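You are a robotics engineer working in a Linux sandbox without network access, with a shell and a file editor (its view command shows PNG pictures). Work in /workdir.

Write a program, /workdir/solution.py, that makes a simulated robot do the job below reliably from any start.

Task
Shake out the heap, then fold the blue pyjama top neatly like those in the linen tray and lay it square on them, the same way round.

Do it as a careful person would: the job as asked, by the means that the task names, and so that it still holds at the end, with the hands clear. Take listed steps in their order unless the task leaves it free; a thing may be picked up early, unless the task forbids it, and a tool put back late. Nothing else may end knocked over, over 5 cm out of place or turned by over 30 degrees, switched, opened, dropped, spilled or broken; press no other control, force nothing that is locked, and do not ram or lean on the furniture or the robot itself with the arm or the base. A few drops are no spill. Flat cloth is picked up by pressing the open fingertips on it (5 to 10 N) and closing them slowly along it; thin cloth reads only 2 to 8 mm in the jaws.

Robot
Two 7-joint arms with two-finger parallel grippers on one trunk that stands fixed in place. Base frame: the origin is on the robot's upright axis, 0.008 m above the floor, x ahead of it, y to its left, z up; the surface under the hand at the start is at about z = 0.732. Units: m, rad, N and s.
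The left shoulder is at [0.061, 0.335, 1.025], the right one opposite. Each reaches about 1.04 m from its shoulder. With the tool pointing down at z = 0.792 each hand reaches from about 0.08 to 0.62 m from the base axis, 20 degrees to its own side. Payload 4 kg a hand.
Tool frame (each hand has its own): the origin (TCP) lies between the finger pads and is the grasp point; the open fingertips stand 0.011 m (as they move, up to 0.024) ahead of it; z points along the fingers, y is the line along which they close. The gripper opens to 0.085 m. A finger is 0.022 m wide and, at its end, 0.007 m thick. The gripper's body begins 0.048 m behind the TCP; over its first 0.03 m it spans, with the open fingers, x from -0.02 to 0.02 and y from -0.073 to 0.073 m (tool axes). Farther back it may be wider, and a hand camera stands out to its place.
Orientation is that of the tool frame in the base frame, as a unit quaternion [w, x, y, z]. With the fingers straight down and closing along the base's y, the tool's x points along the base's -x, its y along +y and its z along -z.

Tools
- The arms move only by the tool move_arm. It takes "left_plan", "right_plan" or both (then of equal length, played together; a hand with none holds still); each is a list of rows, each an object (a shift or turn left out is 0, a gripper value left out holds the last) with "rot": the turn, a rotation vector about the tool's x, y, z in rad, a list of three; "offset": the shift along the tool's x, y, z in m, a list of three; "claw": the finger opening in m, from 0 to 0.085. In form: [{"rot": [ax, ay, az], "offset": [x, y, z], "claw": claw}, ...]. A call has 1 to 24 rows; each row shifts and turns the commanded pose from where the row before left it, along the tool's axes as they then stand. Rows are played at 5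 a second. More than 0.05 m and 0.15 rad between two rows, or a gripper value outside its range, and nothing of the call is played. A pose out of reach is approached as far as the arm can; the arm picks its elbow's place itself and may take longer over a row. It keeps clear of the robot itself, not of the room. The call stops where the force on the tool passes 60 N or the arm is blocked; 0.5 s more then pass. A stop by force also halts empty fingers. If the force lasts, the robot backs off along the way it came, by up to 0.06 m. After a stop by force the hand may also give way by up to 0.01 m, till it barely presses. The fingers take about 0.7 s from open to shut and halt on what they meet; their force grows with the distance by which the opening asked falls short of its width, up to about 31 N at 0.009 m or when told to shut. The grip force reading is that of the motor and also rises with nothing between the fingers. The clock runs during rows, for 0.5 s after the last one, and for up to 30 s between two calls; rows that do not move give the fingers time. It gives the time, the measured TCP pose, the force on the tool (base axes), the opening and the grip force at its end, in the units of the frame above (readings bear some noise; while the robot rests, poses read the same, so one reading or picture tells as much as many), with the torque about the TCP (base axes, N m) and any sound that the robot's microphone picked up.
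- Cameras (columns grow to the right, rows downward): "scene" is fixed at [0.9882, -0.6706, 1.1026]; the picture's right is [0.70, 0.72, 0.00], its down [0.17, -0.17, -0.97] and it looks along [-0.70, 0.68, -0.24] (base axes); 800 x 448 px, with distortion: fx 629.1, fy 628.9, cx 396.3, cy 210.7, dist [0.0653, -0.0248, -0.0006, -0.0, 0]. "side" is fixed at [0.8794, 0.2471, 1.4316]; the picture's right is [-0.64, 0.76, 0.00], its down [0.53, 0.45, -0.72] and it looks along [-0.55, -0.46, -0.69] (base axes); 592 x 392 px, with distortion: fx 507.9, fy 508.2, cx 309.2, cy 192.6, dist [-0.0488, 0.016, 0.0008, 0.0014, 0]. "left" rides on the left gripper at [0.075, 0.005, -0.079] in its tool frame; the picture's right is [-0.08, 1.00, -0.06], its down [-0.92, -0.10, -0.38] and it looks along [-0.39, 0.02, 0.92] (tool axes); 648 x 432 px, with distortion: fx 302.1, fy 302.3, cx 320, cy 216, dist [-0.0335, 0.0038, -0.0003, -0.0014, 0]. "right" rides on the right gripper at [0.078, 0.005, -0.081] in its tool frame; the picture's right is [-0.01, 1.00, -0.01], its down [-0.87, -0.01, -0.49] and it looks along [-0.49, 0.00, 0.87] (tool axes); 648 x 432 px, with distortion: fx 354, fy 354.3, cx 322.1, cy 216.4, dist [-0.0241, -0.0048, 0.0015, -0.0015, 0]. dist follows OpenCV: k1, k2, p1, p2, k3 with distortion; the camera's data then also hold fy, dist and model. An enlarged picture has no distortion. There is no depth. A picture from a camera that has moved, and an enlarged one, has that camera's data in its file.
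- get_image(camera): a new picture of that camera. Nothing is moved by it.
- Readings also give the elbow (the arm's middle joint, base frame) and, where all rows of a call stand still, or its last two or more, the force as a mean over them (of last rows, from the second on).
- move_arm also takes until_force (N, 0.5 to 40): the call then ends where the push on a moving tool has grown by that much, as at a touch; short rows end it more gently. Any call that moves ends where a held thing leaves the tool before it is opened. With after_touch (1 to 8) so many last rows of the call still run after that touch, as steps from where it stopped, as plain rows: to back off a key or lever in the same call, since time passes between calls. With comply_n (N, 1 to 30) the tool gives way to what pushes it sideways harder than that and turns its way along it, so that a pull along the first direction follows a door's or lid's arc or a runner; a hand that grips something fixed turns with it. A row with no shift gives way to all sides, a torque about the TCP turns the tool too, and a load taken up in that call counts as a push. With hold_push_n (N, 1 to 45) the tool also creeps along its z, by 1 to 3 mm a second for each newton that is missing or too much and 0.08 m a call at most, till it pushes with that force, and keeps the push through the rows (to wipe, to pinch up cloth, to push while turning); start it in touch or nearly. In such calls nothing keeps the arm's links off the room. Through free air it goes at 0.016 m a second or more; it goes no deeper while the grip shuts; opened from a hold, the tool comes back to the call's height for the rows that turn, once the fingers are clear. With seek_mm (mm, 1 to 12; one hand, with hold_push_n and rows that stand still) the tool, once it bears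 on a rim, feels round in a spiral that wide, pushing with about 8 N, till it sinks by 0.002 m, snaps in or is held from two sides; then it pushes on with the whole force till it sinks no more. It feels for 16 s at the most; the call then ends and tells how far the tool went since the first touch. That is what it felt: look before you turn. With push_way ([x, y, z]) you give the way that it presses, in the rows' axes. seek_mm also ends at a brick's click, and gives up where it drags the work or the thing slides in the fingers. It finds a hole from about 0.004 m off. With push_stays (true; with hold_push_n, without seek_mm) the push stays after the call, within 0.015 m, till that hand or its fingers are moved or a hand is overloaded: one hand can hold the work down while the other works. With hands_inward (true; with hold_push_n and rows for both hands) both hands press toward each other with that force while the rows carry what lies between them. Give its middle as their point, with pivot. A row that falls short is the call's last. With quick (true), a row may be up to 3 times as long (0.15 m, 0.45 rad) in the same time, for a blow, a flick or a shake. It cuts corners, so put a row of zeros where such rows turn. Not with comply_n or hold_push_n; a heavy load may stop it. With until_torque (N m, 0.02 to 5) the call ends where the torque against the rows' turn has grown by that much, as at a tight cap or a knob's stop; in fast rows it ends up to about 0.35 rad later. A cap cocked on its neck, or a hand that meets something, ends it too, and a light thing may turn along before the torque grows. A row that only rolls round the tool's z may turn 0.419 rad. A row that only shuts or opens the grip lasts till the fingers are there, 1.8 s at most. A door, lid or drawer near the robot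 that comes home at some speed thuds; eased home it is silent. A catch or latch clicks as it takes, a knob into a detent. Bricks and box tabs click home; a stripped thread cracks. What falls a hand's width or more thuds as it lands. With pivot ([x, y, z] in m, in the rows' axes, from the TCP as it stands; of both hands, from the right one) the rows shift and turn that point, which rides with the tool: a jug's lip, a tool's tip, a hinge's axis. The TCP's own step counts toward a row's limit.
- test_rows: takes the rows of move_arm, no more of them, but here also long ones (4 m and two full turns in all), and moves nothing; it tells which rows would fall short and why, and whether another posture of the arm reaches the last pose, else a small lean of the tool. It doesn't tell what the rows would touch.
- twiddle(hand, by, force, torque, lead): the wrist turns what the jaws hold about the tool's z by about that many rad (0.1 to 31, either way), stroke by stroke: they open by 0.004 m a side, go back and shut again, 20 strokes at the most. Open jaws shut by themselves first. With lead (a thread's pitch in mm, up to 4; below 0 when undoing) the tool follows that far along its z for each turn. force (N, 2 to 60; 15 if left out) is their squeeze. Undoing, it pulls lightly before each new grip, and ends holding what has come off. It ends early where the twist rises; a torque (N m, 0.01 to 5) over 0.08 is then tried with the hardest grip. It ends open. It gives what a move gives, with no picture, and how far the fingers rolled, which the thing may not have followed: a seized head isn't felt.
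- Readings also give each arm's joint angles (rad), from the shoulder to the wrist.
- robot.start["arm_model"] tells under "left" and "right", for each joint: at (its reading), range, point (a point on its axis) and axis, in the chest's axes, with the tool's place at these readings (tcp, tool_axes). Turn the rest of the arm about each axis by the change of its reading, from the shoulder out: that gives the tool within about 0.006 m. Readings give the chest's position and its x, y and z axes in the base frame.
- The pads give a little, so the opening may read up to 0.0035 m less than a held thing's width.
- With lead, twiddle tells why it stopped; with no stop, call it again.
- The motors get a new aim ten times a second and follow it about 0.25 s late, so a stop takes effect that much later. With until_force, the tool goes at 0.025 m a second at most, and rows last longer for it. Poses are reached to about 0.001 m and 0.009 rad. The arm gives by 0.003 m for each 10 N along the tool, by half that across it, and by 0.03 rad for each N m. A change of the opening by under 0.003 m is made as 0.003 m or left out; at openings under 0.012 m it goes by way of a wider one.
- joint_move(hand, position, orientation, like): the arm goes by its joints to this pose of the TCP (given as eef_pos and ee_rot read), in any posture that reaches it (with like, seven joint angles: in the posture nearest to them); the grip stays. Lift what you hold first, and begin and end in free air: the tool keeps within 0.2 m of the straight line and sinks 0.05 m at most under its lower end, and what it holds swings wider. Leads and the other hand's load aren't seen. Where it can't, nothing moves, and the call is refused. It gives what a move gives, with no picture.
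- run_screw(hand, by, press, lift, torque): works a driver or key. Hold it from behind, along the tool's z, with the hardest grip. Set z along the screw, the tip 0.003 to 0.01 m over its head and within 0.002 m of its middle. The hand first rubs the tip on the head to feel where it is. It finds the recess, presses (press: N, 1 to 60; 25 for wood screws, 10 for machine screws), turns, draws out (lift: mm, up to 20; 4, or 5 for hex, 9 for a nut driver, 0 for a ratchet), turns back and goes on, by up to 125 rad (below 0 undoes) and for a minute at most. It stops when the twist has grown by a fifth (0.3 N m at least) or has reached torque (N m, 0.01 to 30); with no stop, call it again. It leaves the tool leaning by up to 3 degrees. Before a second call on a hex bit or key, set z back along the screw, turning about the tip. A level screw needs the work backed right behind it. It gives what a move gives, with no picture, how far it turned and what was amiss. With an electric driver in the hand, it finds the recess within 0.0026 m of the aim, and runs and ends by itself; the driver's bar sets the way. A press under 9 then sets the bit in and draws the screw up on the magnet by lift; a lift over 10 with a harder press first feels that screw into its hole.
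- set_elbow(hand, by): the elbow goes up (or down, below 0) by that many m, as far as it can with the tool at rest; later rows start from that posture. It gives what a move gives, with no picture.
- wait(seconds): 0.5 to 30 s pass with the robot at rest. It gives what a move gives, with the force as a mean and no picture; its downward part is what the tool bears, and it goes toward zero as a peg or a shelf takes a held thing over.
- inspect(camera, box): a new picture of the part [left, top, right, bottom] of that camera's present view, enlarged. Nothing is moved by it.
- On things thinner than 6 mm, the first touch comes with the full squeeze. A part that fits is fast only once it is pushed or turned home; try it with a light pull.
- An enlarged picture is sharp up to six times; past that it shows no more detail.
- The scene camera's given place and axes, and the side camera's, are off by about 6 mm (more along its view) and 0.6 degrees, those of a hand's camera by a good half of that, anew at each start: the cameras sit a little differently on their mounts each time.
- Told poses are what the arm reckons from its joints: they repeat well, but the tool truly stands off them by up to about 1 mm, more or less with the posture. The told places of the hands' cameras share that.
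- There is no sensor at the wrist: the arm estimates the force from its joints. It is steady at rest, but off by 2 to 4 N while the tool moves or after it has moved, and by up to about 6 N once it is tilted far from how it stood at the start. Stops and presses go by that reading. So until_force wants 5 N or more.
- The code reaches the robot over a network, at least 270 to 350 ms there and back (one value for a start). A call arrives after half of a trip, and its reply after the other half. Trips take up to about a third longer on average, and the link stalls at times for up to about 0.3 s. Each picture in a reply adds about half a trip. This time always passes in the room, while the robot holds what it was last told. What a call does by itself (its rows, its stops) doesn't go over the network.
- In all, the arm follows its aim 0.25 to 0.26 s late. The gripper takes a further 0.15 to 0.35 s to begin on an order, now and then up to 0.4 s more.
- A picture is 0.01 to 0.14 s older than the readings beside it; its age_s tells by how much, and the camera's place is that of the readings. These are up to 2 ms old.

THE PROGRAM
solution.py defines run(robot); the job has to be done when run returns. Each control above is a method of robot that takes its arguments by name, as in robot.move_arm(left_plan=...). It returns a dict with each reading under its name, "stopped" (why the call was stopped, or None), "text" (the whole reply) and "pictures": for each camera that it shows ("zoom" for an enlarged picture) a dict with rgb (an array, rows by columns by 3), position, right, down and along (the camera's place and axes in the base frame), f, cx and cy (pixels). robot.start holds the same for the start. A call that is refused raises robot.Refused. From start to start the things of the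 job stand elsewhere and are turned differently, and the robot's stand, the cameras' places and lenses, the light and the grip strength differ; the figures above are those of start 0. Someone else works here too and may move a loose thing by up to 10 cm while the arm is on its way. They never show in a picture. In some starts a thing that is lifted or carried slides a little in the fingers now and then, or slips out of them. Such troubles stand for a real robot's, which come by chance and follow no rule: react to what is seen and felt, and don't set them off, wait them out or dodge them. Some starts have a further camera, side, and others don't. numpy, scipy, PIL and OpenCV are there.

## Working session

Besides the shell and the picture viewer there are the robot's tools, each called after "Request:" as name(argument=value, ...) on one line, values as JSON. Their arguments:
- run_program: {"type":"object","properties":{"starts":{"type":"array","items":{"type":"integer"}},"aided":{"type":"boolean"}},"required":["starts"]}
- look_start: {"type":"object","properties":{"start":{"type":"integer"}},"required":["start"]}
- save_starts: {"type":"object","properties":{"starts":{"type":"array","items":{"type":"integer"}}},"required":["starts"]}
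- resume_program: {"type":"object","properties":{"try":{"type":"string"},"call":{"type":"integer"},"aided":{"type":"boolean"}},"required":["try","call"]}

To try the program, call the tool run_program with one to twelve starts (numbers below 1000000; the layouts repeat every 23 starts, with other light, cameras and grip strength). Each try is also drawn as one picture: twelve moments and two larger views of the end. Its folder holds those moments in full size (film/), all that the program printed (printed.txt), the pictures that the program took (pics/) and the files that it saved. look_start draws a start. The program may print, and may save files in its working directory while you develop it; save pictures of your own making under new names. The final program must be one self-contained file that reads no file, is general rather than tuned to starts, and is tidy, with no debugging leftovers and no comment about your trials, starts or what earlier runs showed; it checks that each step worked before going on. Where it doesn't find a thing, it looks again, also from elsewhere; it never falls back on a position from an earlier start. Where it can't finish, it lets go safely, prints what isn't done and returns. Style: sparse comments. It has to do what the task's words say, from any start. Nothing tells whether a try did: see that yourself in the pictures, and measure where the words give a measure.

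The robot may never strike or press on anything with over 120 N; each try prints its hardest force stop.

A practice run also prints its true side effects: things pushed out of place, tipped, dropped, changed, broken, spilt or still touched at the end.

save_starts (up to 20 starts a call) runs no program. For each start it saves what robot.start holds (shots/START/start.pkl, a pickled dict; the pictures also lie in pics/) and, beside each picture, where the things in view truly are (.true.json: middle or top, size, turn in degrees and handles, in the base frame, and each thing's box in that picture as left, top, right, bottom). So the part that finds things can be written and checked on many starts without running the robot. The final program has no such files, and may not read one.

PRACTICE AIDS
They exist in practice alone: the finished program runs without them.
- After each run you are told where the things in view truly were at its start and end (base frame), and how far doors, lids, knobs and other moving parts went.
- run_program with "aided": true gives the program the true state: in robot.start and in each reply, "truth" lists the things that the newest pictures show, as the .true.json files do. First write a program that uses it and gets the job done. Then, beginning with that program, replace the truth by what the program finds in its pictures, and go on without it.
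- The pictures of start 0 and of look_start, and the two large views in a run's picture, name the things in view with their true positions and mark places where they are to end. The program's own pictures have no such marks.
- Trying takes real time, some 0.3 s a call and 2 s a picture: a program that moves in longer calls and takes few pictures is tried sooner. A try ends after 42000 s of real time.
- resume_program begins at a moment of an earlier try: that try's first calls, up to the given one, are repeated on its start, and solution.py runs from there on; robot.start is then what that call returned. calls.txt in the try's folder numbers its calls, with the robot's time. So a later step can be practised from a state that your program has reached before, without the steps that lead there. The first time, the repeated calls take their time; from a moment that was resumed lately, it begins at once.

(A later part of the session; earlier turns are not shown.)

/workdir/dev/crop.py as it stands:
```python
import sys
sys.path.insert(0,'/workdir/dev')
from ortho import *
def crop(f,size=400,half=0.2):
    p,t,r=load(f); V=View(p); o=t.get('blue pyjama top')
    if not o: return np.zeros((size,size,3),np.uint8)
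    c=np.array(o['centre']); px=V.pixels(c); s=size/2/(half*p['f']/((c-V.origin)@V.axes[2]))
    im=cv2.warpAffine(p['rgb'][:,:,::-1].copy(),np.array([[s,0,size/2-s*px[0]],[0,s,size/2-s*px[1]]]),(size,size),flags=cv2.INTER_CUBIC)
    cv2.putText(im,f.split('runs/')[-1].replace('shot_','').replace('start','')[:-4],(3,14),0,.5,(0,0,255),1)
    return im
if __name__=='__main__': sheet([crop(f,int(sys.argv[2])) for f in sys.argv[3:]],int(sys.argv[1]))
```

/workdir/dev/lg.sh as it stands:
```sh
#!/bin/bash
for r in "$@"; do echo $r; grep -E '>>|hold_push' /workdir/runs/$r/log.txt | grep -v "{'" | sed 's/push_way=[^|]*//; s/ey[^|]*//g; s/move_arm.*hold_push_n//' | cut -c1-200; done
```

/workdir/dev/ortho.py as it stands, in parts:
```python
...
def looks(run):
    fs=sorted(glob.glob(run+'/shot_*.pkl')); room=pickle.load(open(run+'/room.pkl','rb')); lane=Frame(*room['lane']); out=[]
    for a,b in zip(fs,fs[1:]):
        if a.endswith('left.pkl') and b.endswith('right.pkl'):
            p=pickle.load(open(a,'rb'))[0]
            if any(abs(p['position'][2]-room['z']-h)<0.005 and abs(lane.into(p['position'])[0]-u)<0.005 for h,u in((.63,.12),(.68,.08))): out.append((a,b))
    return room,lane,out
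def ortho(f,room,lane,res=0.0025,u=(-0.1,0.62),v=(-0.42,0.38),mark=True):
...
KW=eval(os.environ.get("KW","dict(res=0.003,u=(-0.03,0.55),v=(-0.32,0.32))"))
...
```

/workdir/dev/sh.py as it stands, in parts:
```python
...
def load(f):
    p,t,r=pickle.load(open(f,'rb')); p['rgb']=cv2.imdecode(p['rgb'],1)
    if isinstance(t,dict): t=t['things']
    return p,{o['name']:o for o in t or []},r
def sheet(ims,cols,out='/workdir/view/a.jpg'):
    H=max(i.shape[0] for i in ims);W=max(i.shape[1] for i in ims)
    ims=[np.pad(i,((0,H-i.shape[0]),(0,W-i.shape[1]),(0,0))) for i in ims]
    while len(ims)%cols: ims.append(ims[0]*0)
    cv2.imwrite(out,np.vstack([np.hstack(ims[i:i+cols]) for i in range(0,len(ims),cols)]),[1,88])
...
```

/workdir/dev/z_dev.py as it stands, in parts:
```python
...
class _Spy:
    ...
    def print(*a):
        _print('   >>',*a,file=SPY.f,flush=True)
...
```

View /workdir/view/a.jpg

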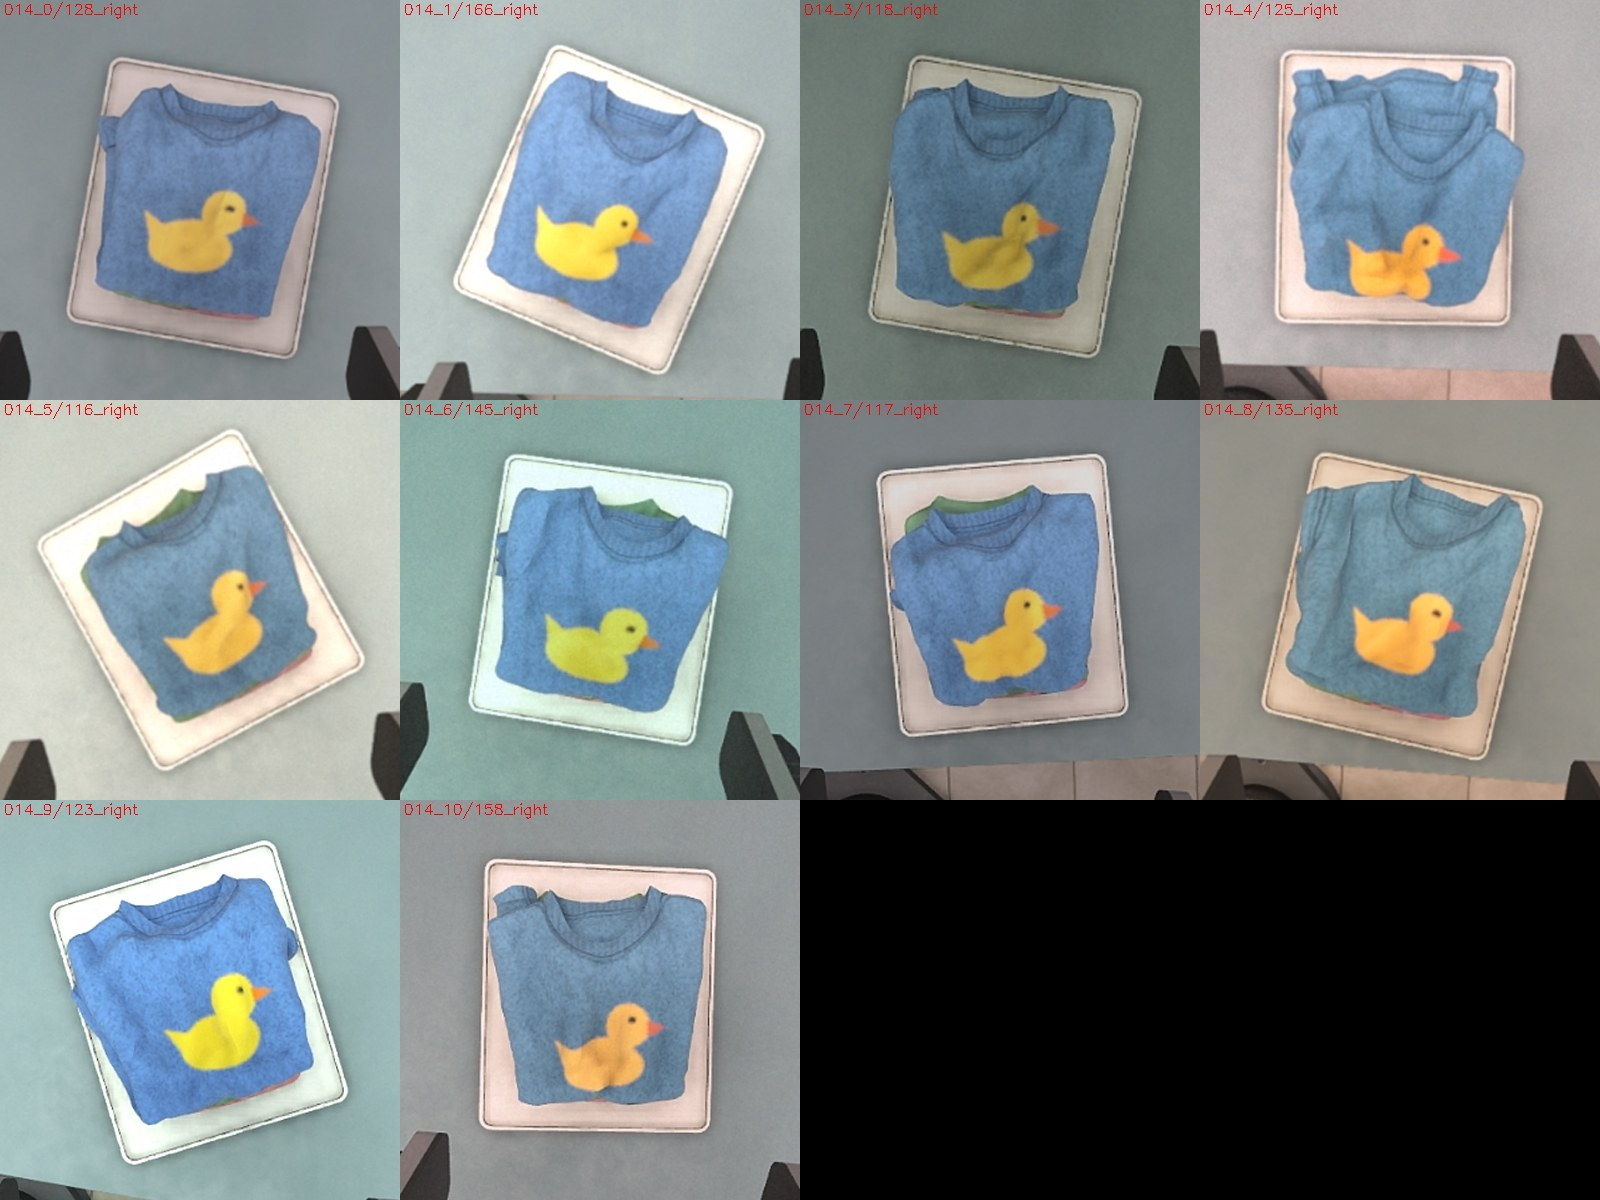

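```bash
cd /workdir/dev && cat > meas.py <<'E'
import sys
sys.path.insert(0,'/workdir/dev')
from ortho import *
np.set_printoptions(precision=3,suppress=True,linewidth=200)
ims=[]
for run in sys.argv[1:]:
    f=sorted(glob.glob(run+'/shot_*_right.pkl'))[-1]; p,t,r=load(f); room=pickle.load(open(run+'/room.pkl','rb'))
    o=t['blue pyjama top']
    print(run[-11:],{k:v for k,v in o.items() if k in('corners','top_z','size','turn')},list(t))
E
python3 meas.py ../runs/014_start{0,1,3}; python3 - <<'E'
import json
print(json.dumps(json.load(open('/workdir/shots/0/pics/000_side.true.json')))[:2500])
E
grep -h ">>" ../runs/014_start{0,1}/log.txt | cut -c1-250
```

```text
/014_start0 {'corners': [[0.701, -0.256, 0.785], [0.534, -0.25, 0.794], [0.499, -0.423, 0.795], [0.683, -0.475, 0.796]], 'top_z': 0.819} ['blue pyjama top', 'folded green pyjama top', 'folded pink pyjama top', 'linen tray']
/014_start1 {'corners': [[0.726, -0.347, 0.81], [0.541, -0.271, 0.8], [0.477, -0.427, 0.811], [0.654, -0.508, 0.807]], 'top_z': 0.832} ['blue pyjama top', 'folded green pyjama top', 'folded pink pyjama top', 'linen tray']
/014_start3 {'corners': [[0.726, -0.44, 0.829], [0.736, -0.25, 0.788], [0.542, -0.247, 0.812], [0.539, -0.426, 0.806]], 'top_z': 0.838} ['blue pyjama top', 'folded green pyjama top', 'folded pink pyjama top', 'linen tray']
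{"time_s": 0.0, "things": [{"name": "blue pyjama top", "centre": [0.64, -0.132, 0.763], "corners": [[0.693, -0.215, 0.736], [0.681, -0.037, 0.768], [0.537, -0.101, 0.737], [0.58, -0.221, 0.743]], "top_z": 0.831, "own_corners": [[0.722, -0.093, 0.733], [0.621, -0.112, 0.733], [0.549, -0.107, 0.733], [0.67, -0.189, 0.733]], "lies_open": 0.19, "neck": [0.547, -0.151, 0.738], "box": [169, 267, 289, 386]}, {"name": "folded green pyjama top", "centre": [0.614, -0.355, 0.768], "size": [0.189, 0.229, 0.021], "yaw": -100.0, "tilt": 0, "foot_top_z": [0.757, 0.778], "box": [82, 182, 226, 292]}, {"name": "folded pink pyjama top", "centre": [0.611, -0.369, 0.747], "size": [0.189, 0.229, 0.021], "yaw": -102.0, "tilt": 0, "foot_top_z": [0.734, 0.759], "box": [108, 231, 227, 295]}, {"name": "linen tray", "centre": [0.612, -0.36, 0.737], "size": [0.26, 0.3, 0.011], "yaw": -101.0, "tilt": 0, "foot_top_z": [0.732, 0.743], "box": [51, 171, 260, 337]}]}
   >> {'cycles': 9, 'hem_gap': 0.036, 'hem_slack': 0.032, 'hem_drop': 0.07, 'width': 0.18, 'first': 1, 'inset': 0.028, 'gap': 0.06, 'stretch': 0.01, 'roll': 25, 'length': 0.218, 'edge': 0.034, 'packet_gap': 0.055, 'packet_roll': 20, 'near': 0.0, 'pac
   >> tub [0.769 0.26 ] -13.0 [0.257 0.323]
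   >> park [1.016 0.225]
   >> flat 0.036187955418108896 0.44232873537289125 28.19030868950199 115
   >> creased 0.031748071756137024 0.5560574780634838
   >> flat 0.06417590563462129 0.6201702027802335 3.198609917361182 370
   >> creased 0.021616211626066265 0.763732933266855
   >> flat 0.03288994630568198 0.8542595220028241 173.62234492832044 1427
   >> creased 0.016746385329361676 0.9179569809889173
   >> flat 0.03093572656881845 0.8440805329914741 178.0952955351878 3
   >> creased 0.006504078002761631 0.9863962660992481
   >> print share 0.25517241379310346 0.6910344827586207 -63.19311849545009
   >> flat 0.009864821435165073 0.9413387897838822 2.9825383739698736 1459
   >> flat 0.014265276945172763 0.924593164719228 3.9121649941246517 1441
   >> edge 0.09242774717208377 -5.694889825203303 0.018669082437197324
   >> tray [ 0.612 -0.361] -10.982848062361489 [0.306 0.266] [ 0.617 -0.237]
   >> strip [0.388 0.204] 3.5 0.8430712135262016
   >> tray [ 0.618 -0.241] -10.833416377899933 [0.306 0.266] [ 0.612 -0.361]
   >> {'cycles': 9, 'hem_gap': 0.036, 'hem_slack': 0.032, 'hem_drop': 0.07, 'width': 0.18, 'first': 1, 'inset': 0.028, 'gap': 0.045, 'stretch': 0.01, 'roll': 25, 'length': 0.218, 'edge': 0.034, 'packet_gap': 0.07, 'packet_roll': 20, 'near': 0.0, 'pac
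   >> tub [0.768 0.247] -16.0 [0.253 0.322]
   >> park [1.008 0.236]
   >> flat 0.03159759017360567 0.4894822080819558 176.92116133178388 0
   >> creased 0.027074094705374585 0.5717886644581326
   >> flat 0.0583031894614317 0.7280289984472929 21.07313837320703 0
   >> creased 0.013855070890346204 0.9257985196494636
   >> STUCK the top slipped from the fingers
   >> flat 0.05369777002793883 0.6702905184831843 110.34922893946475 0
   >> creased 0.013853037840245556 0.8005424421959597
   >> flat 0.048351208962987724 0.7624407013728421 39.311744676368306 0
   >> creased 0.007004552791217674 0.9474604662090816
   >> flat 0.027346548449059545 0.8734679817489682 170.4631430473312 1249
   >> creased 0.019421930033168434 0.9559927480659807
   >> flat 0.03804732212218312 0.791612550429879 179.12290830815118 0
   >> creased 0.007428253959925794 0.9543299486731225
   >> flat 0.027867299278477618 0.8726957518178573 178.3425733772297 0
   >> creased 0.010283627365879946 1.006222036246126
   >> print share 0.0 1.0 -42.04262598787193
   >> flat 0.01940825872205636 0.9669967884418776 92.07621812594033 1426
   >> BARRED the wall 7
   >> BARRED the wall 1
   >> flat 0.015011662480940147 0.9882096964544246 0.6961426721103692 1405
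   >> edge 0.08845016217677805 -0.21928734002968242 0.007888686014634813
   >> tray [ 0.594 -0.395] -23.5101949655529 [0.307 0.267] [ 0.598 -0.241]
   >> strip [0.432 0.188] 1.0 0.9400669862734935
   >> tray [ 0.599 -0.248] -23.49998916366562 [0.306 0.266] [ 0.594 -0.395]
```

```bash
cd /workdir/dev && KW="dict(res=0.0024,u=(-0.03,0.52),v=(-0.3,0.3))" python3 - <<'E'
from ortho import *
ims=[]
for s in [0,1,3,4,5,6,7,8,9,10,11]:
    room,lane,L=looks(f'../runs/014_start{s}')
    L=L[-4:-1] if s!=11 else L[-3:]
    ims+=[ortho(a,room,lane,**KW) for a,b in L]
sheet(ims,6)
E
```

```text
(no output)
```

View /workdir/view/a.jpg

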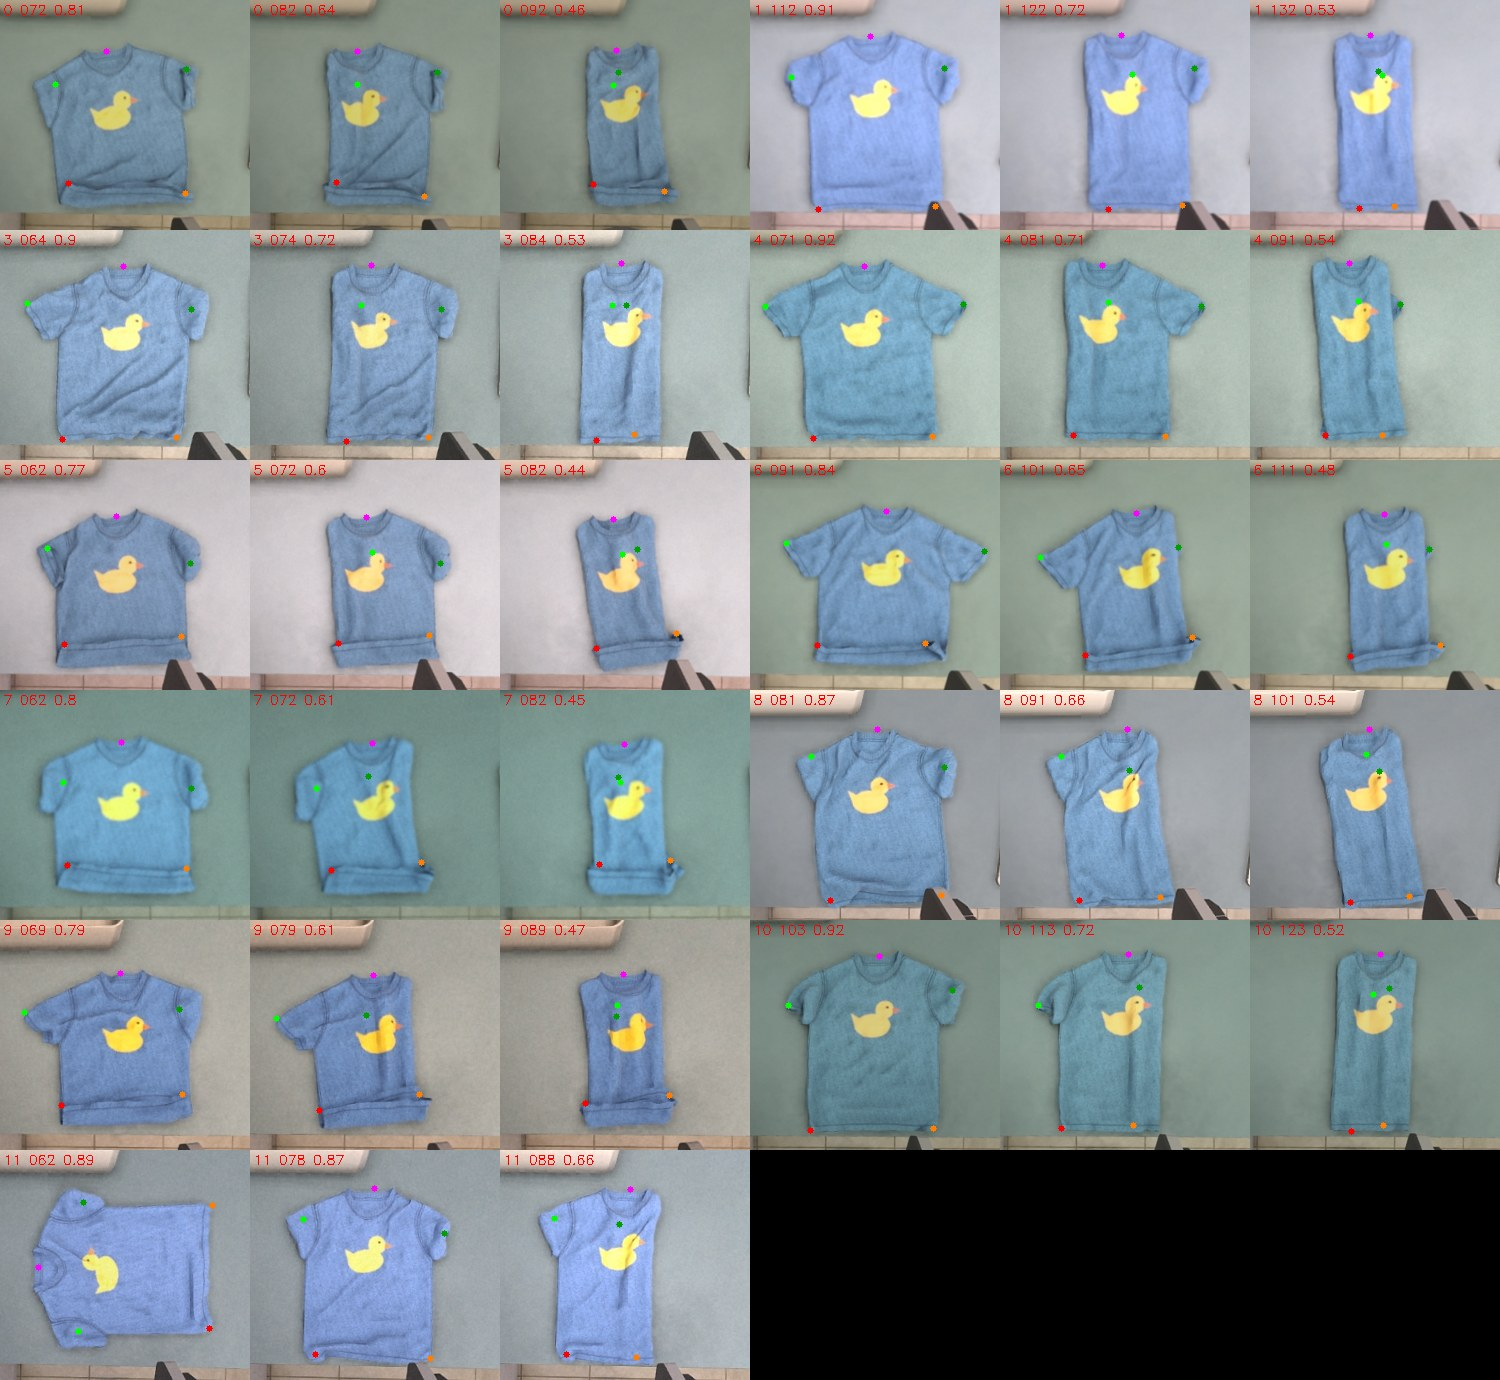

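```bash
cd /workdir/dev && KW="dict(res=0.003,u=(-0.03,0.54),v=(-0.33,0.3))" python3 - <<'E'
from ortho import *
ims=[]
for s in range(12):
    room,lane,L=looks(f'../runs/014_start{s}')
    L=L[:-3] if s not in(2,11) else L[:-1] if s==11 else L
    print(s,len(L))
    ims+=[ortho(a,room,lane,**KW) for a,b in L[1:]]
sheet(ims,9)
E
for s in 0 1 2 3 4 5 6 7 8 9 10 11; do echo -n "$s: "; grep -hE "STUCK|BARRED|print share|edge |strip" ../runs/014_start$s/log.txt | grep -v cycles| sed -E 's/(\.[0-9]{3})[0-9]+/\1/g; s/ *>>//' | tr '\n' ';'; echo; done; tail -32 ../runs/014_start11/log.txt | head -14 | cut -c1-330
```

```text
0 6
1 9
2 9
3 5
4 6
5 5
6 7
7 5
8 6
9 6
10 9
11 6
0:  print share 0.255 0.691 -63.193; edge 0.092 -5.694 0.018; strip [0.388 0.204] 3.5 0.843;
1:  STUCK the top slipped from the fingers; print share 0.0 1.0 -42.042; BARRED the wall 7; BARRED the wall 1; edge 0.088 -0.219 0.007; strip [0.432 0.188] 1.0 0.940;
2: 
3:  print share 0.0 1.0 -66.576; edge 0.098 1.093 0.007; strip [0.439 0.191] -4.0 0.927;
4:  print share 0.0 0.966 -90.0; edge 0.121 -0.764 0.009; strip [0.438 0.209] 2.5 0.873;
5:  print share 0.252 0.710 0.0; edge 0.089 1.121 0.015; strip [0.366 0.212] 9.5 0.824;
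6:  print share 0.299 0.659 -83.968; edge -0.110 10.516 0.033; strip [0.384 0.218] 5.75 0.826;
7:  print share 0.256 0.711 0.0; edge -0.099 7.819 0.033; strip [0.375 0.234] 6.25 0.757;
8:  print share 0.0 1.0 -45.882; BARRED the wall 7; BARRED the wall 1; edge -0.080 0.445 0.014; strip [0.423 0.202] 6.0 0.922;
9:  STUCK the fingers caught no cloth; print share 0.252 0.695 -90.0; edge -0.091 3.934 0.028; strip [0.372 0.22 ] -3.25 0.820;
10:  print share 0.0 1.0 -90.0; edge -0.085 -0.343 0.006; strip [0.432 0.189] 2.0 0.935;
11:  print share 0.0 1.0 -51.849; BARRED the wall 7; edge -0.081 -2.651 0.016; BARRED the other arm 1;
    sight = self.tuck_sides(*self.flatten())
  File "solution.py", line 1062, in tuck_sides
    return self.tuck(sight.mask, Frame(frame.out([0, level - side * width]), frame.head + heading([1, slope])), -side)
           ~~~~~~~~~^^^^^^^^^^^^^^^^^^^^^^^^^^^^^^^^^^^^^^^^^^^^^^^^^^^^^^^^^^^^^^^^^^^^^^^^^^^^^^^^^^^^^^^^^^^^^^^^^^
  File "solution.py", line 1050, in tuck
    return self.look()
           ~~~~~~~~~^^
  File "solution.py", line 750, in look
    self.withdraw({"left": self.eye("left", at(self.lane.out([0.08, 0.13]), self.z + 0.68), 5),
    ~~~~~~~~~~~~~^^^^^^^^^^^^^^^^^^^^^^^^^^^^^^^^^^^^^^^^^^^^^^^^^^^^^^^^^^^^^^^^^^^^^^^^^^^^^^
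                   "right": self.eye("right", at(self.lane.out([0.08, -0.15]), self.z + 0.66), 5)})
                   ^^^^^^^^^^^^^^^^^^^^^^^^^^^^^^^^^^^^^^^^^^^^^^^^^^^^^^^^^^^^^^^^^^^^^^^^^^^^^^^^
  File "solution.py", line 219, in withdraw
    self.go(direct if self.strain(direct) < 1 else {hand: To(self.pos(hand) + 0.08 * UP, None, OPEN) for hand in poses})
```

View /workdir/view/a.jpg

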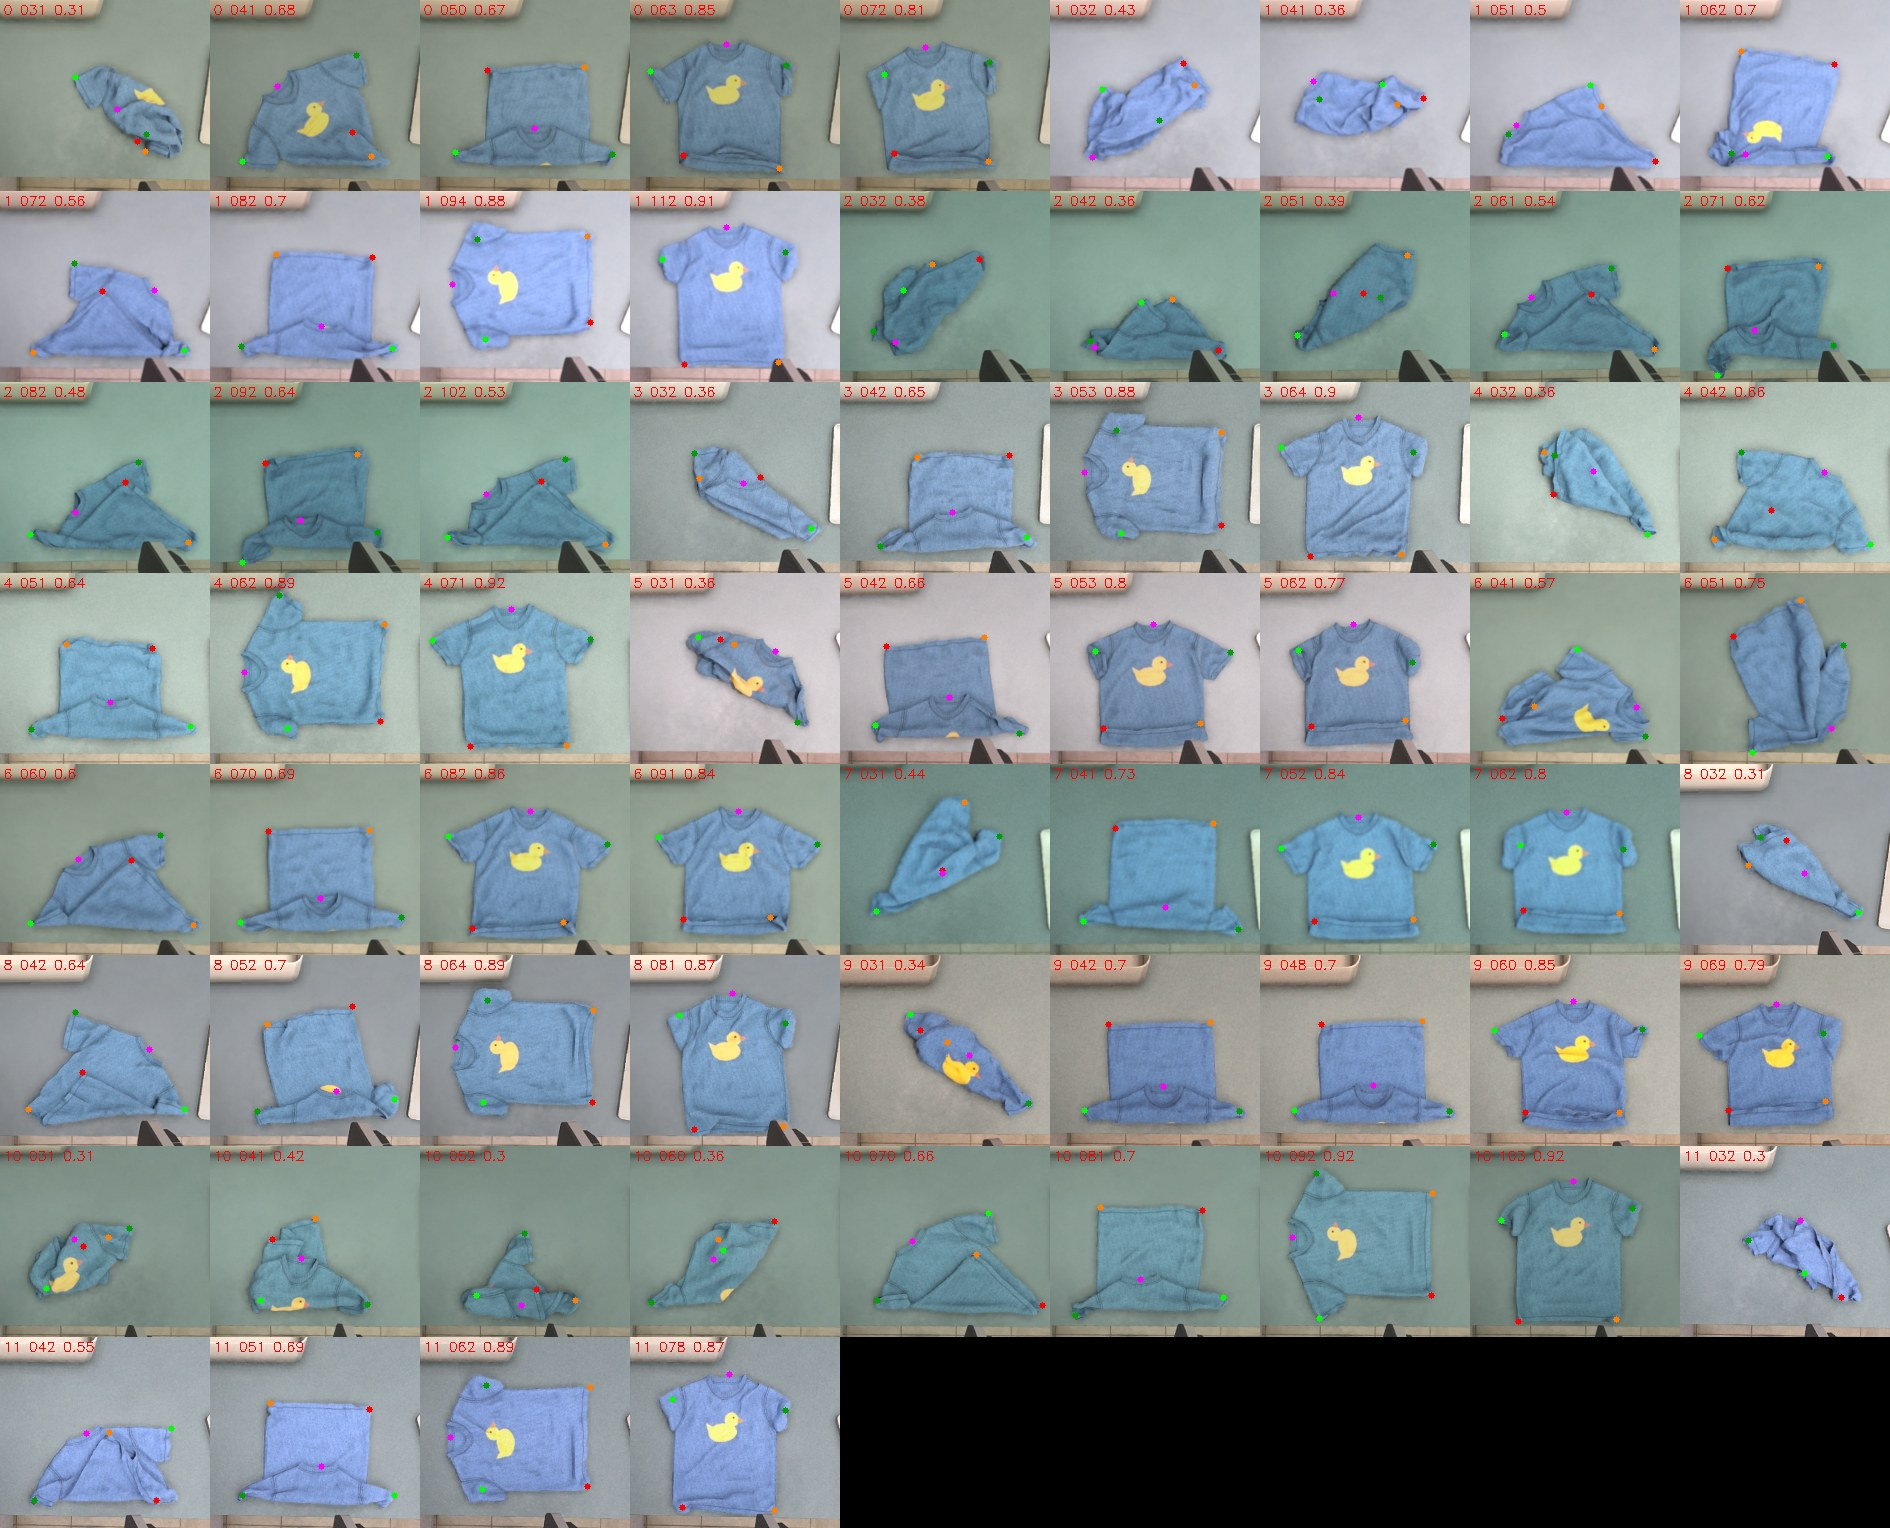

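```bash
cd /workdir/dev && for s in 0 1 3 4 5 6 7 8 9 10; do echo $s $(cd ../runs/014_start$s; ls shot_*_side.pkl shot_*scene.pkl 2>/dev/null); done; fs=""; for s in 1 3 4 6 10; do fs="$fs $(ls ../runs/014_start$s/shot_*_scene.pkl | tail -4)"; done; python3 crop.py 4 360 $fs; ./lg.sh 014_start{0,1,3,4,5,6,7,8,9,10} | grep -E "^014|hold_push|^#" | sed -E 's/\[[^]]*\] F\[[^]]*\]//g; s/\[[0-9]+s\]//' | awk '/^014/{print; next}{print}' | tr '\n' ' ' | sed 's/014_/\n/g' | sed -E 's/.*((#[^#]*){5})$/\1/'
```

```text
0 shot_057_scene.pkl shot_077_side.pkl shot_078_scene.pkl shot_087_side.pkl shot_088_scene.pkl shot_112_side.pkl shot_113_scene.pkl shot_120_side.pkl shot_121_scene.pkl
1 shot_089_scene.pkl shot_117_side.pkl shot_118_scene.pkl shot_127_side.pkl shot_128_scene.pkl shot_151_side.pkl shot_152_scene.pkl shot_158_side.pkl shot_159_scene.pkl
3 shot_049_scene.pkl shot_069_side.pkl shot_070_scene.pkl shot_079_side.pkl shot_080_scene.pkl shot_103_side.pkl shot_104_scene.pkl shot_110_side.pkl shot_111_scene.pkl
4 shot_058_scene.pkl shot_076_side.pkl shot_077_scene.pkl shot_086_side.pkl shot_087_scene.pkl shot_110_side.pkl shot_111_scene.pkl shot_117_side.pkl shot_118_scene.pkl
5 shot_049_scene.pkl shot_067_side.pkl shot_068_scene.pkl shot_077_side.pkl shot_078_scene.pkl shot_100_side.pkl shot_101_scene.pkl shot_107_side.pkl shot_108_scene.pkl
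6 shot_077_scene.pkl shot_096_side.pkl shot_097_scene.pkl shot_106_side.pkl shot_107_scene.pkl shot_130_side.pkl shot_131_scene.pkl shot_137_side.pkl shot_138_scene.pkl
7 shot_048_scene.pkl shot_067_side.pkl shot_068_scene.pkl shot_077_side.pkl shot_078_scene.pkl shot_100_side.pkl shot_101_scene.pkl shot_109_side.pkl shot_110_scene.pkl
8 shot_059_scene.pkl shot_086_side.pkl shot_087_scene.pkl shot_096_side.pkl shot_097_scene.pkl shot_120_side.pkl shot_121_scene.pkl shot_127_side.pkl shot_128_scene.pkl
9 shot_055_scene.pkl shot_074_side.pkl shot_075_scene.pkl shot_084_side.pkl shot_085_scene.pkl shot_108_side.pkl shot_109_scene.pkl shot_115_side.pkl shot_116_scene.pkl
10 shot_088_scene.pkl shot_108_side.pkl shot_109_scene.pkl shot_118_side.pkl shot_119_scene.pkl shot_141_side.pkl shot_142_scene.pkl shot_149_side.pkl shot_150_scene.pkl

#53  t=163.2 =8 | L  w3.3 | R  w3.5  #66  t=201.3 =8 | L  w3.5 | R  w5.5  #75  t=227.8 =8 | L  w4.4 | R  w22.4  #85  t=249.7 =8 | L  w9.2 | R  w5.5  #110  t=304.7 =8 | L  w7.9 | R  w6.8  
#85  t=268.2 =8 | L  w4.8 | R  w2.8  #97  t=305.8 =8 | L  w5.2 | R  w2.8  #115  t=352.9 =8 | L  w4.4 | R  w4.0  #125  t=374.4 =8 | L  w4.8 | R  w7.2  #149  t=426.8 =8 | L  w7.2 | R  w8.0  
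#45  t=135.8 =8 | L  w3.6 | R  w2.4  #56  t=174.1 =8 | L  w3.6 | R  w3.2  #67  t=211.3 =8 | L  w5.6 | R  w4.4  #77  t=233.8 =8 | L  w6.8 | R  w6.0  #101  t=287.2 =8 | L  w6.4 | R  w6.4  
#54  t=171.7 =8 | L  w3.5 | R  w3.5  #65  t=207.7 =8 | L  w4.0 | R  w3.2  #74  t=235.5 =8 | L  w4.5 | R  w4.0  #84  t=258.4 =8 | L  w5.3 | R  w6.7  #108  t=311.3 =8 | L  w8.0 | R  w8.8  
#45  t=139.7 =8 | L  w3.2 | R  w3.6  #56  t=166.3 =8 | L  w4.0 | R  w2.4  #65  t=191.7 =8 | L  w4.3 | R  w7.2  #75  t=213.7 =8 | L  w6.0 | R  w5.3  #98  t=268.2 =8 | L  w7.2 | R  w7.6  
#73  t=234.2 =8 | L  w2.4 | R  w2.7  #85  t=271.3 =8 | L  w3.6 | R  w3.3  #94  t=297.8 =8 | L  w6.3 | R  w3.9  #104  t=319.1 =8 | L  w4.8 | R  w7.2  #128  t=375.4 =8 | L  w6.3 | R  w7.5  
#44  t=141.2 =8 | L  w4.3 | R  w4.0  #55  t=177.3 =8 | L  w2.8 | R  w3.1  #65  t=206.1 =8 | L  w7.1 | R  w3.1  #75  t=228.3 =8 | L  w5.6 | R  w6.5  #98  t=278.1 =8 | L  w7.1 | R  w7.1  
#55  t=168.3 =8 | L  w3.0 | R  w6.8  #67  t=206.6 =8 | L  w3.0 | R  w3.4  #84  t=245.1 =8 | L  w4.6 | R  w5.3  #94  t=266.8 =8 | L  w6.8 | R  w4.6  #118  t=318.0 =8 | L  w7.6 | R  w7.2  
#51  t=152.5 =8 | L  w1.2 | R  w3.1  #63  t=189.7 =8 | L  w2.7 | R  w3.1  #72  t=214.3 =8 | L  w6.2 | R  w4.3  #82  t=234.6 =8 | L  w3.9 | R  w5.9  #106  t=291.6 =8 | L  w6.6 | R  w7.4  
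#84  t=270.7 =8 | L  w7.1 | R  w3.6  #95  t=303.3 =8 | L  w3.2 | R  w3.6  #106  t=339.4 =8 | L  w4.4 | R  w4.1  #116  t=361.1 =8 | L  w4.8 | R  w4.1  #139  t=411.6 =8 | L  w8.0 | R  w7.7  
```

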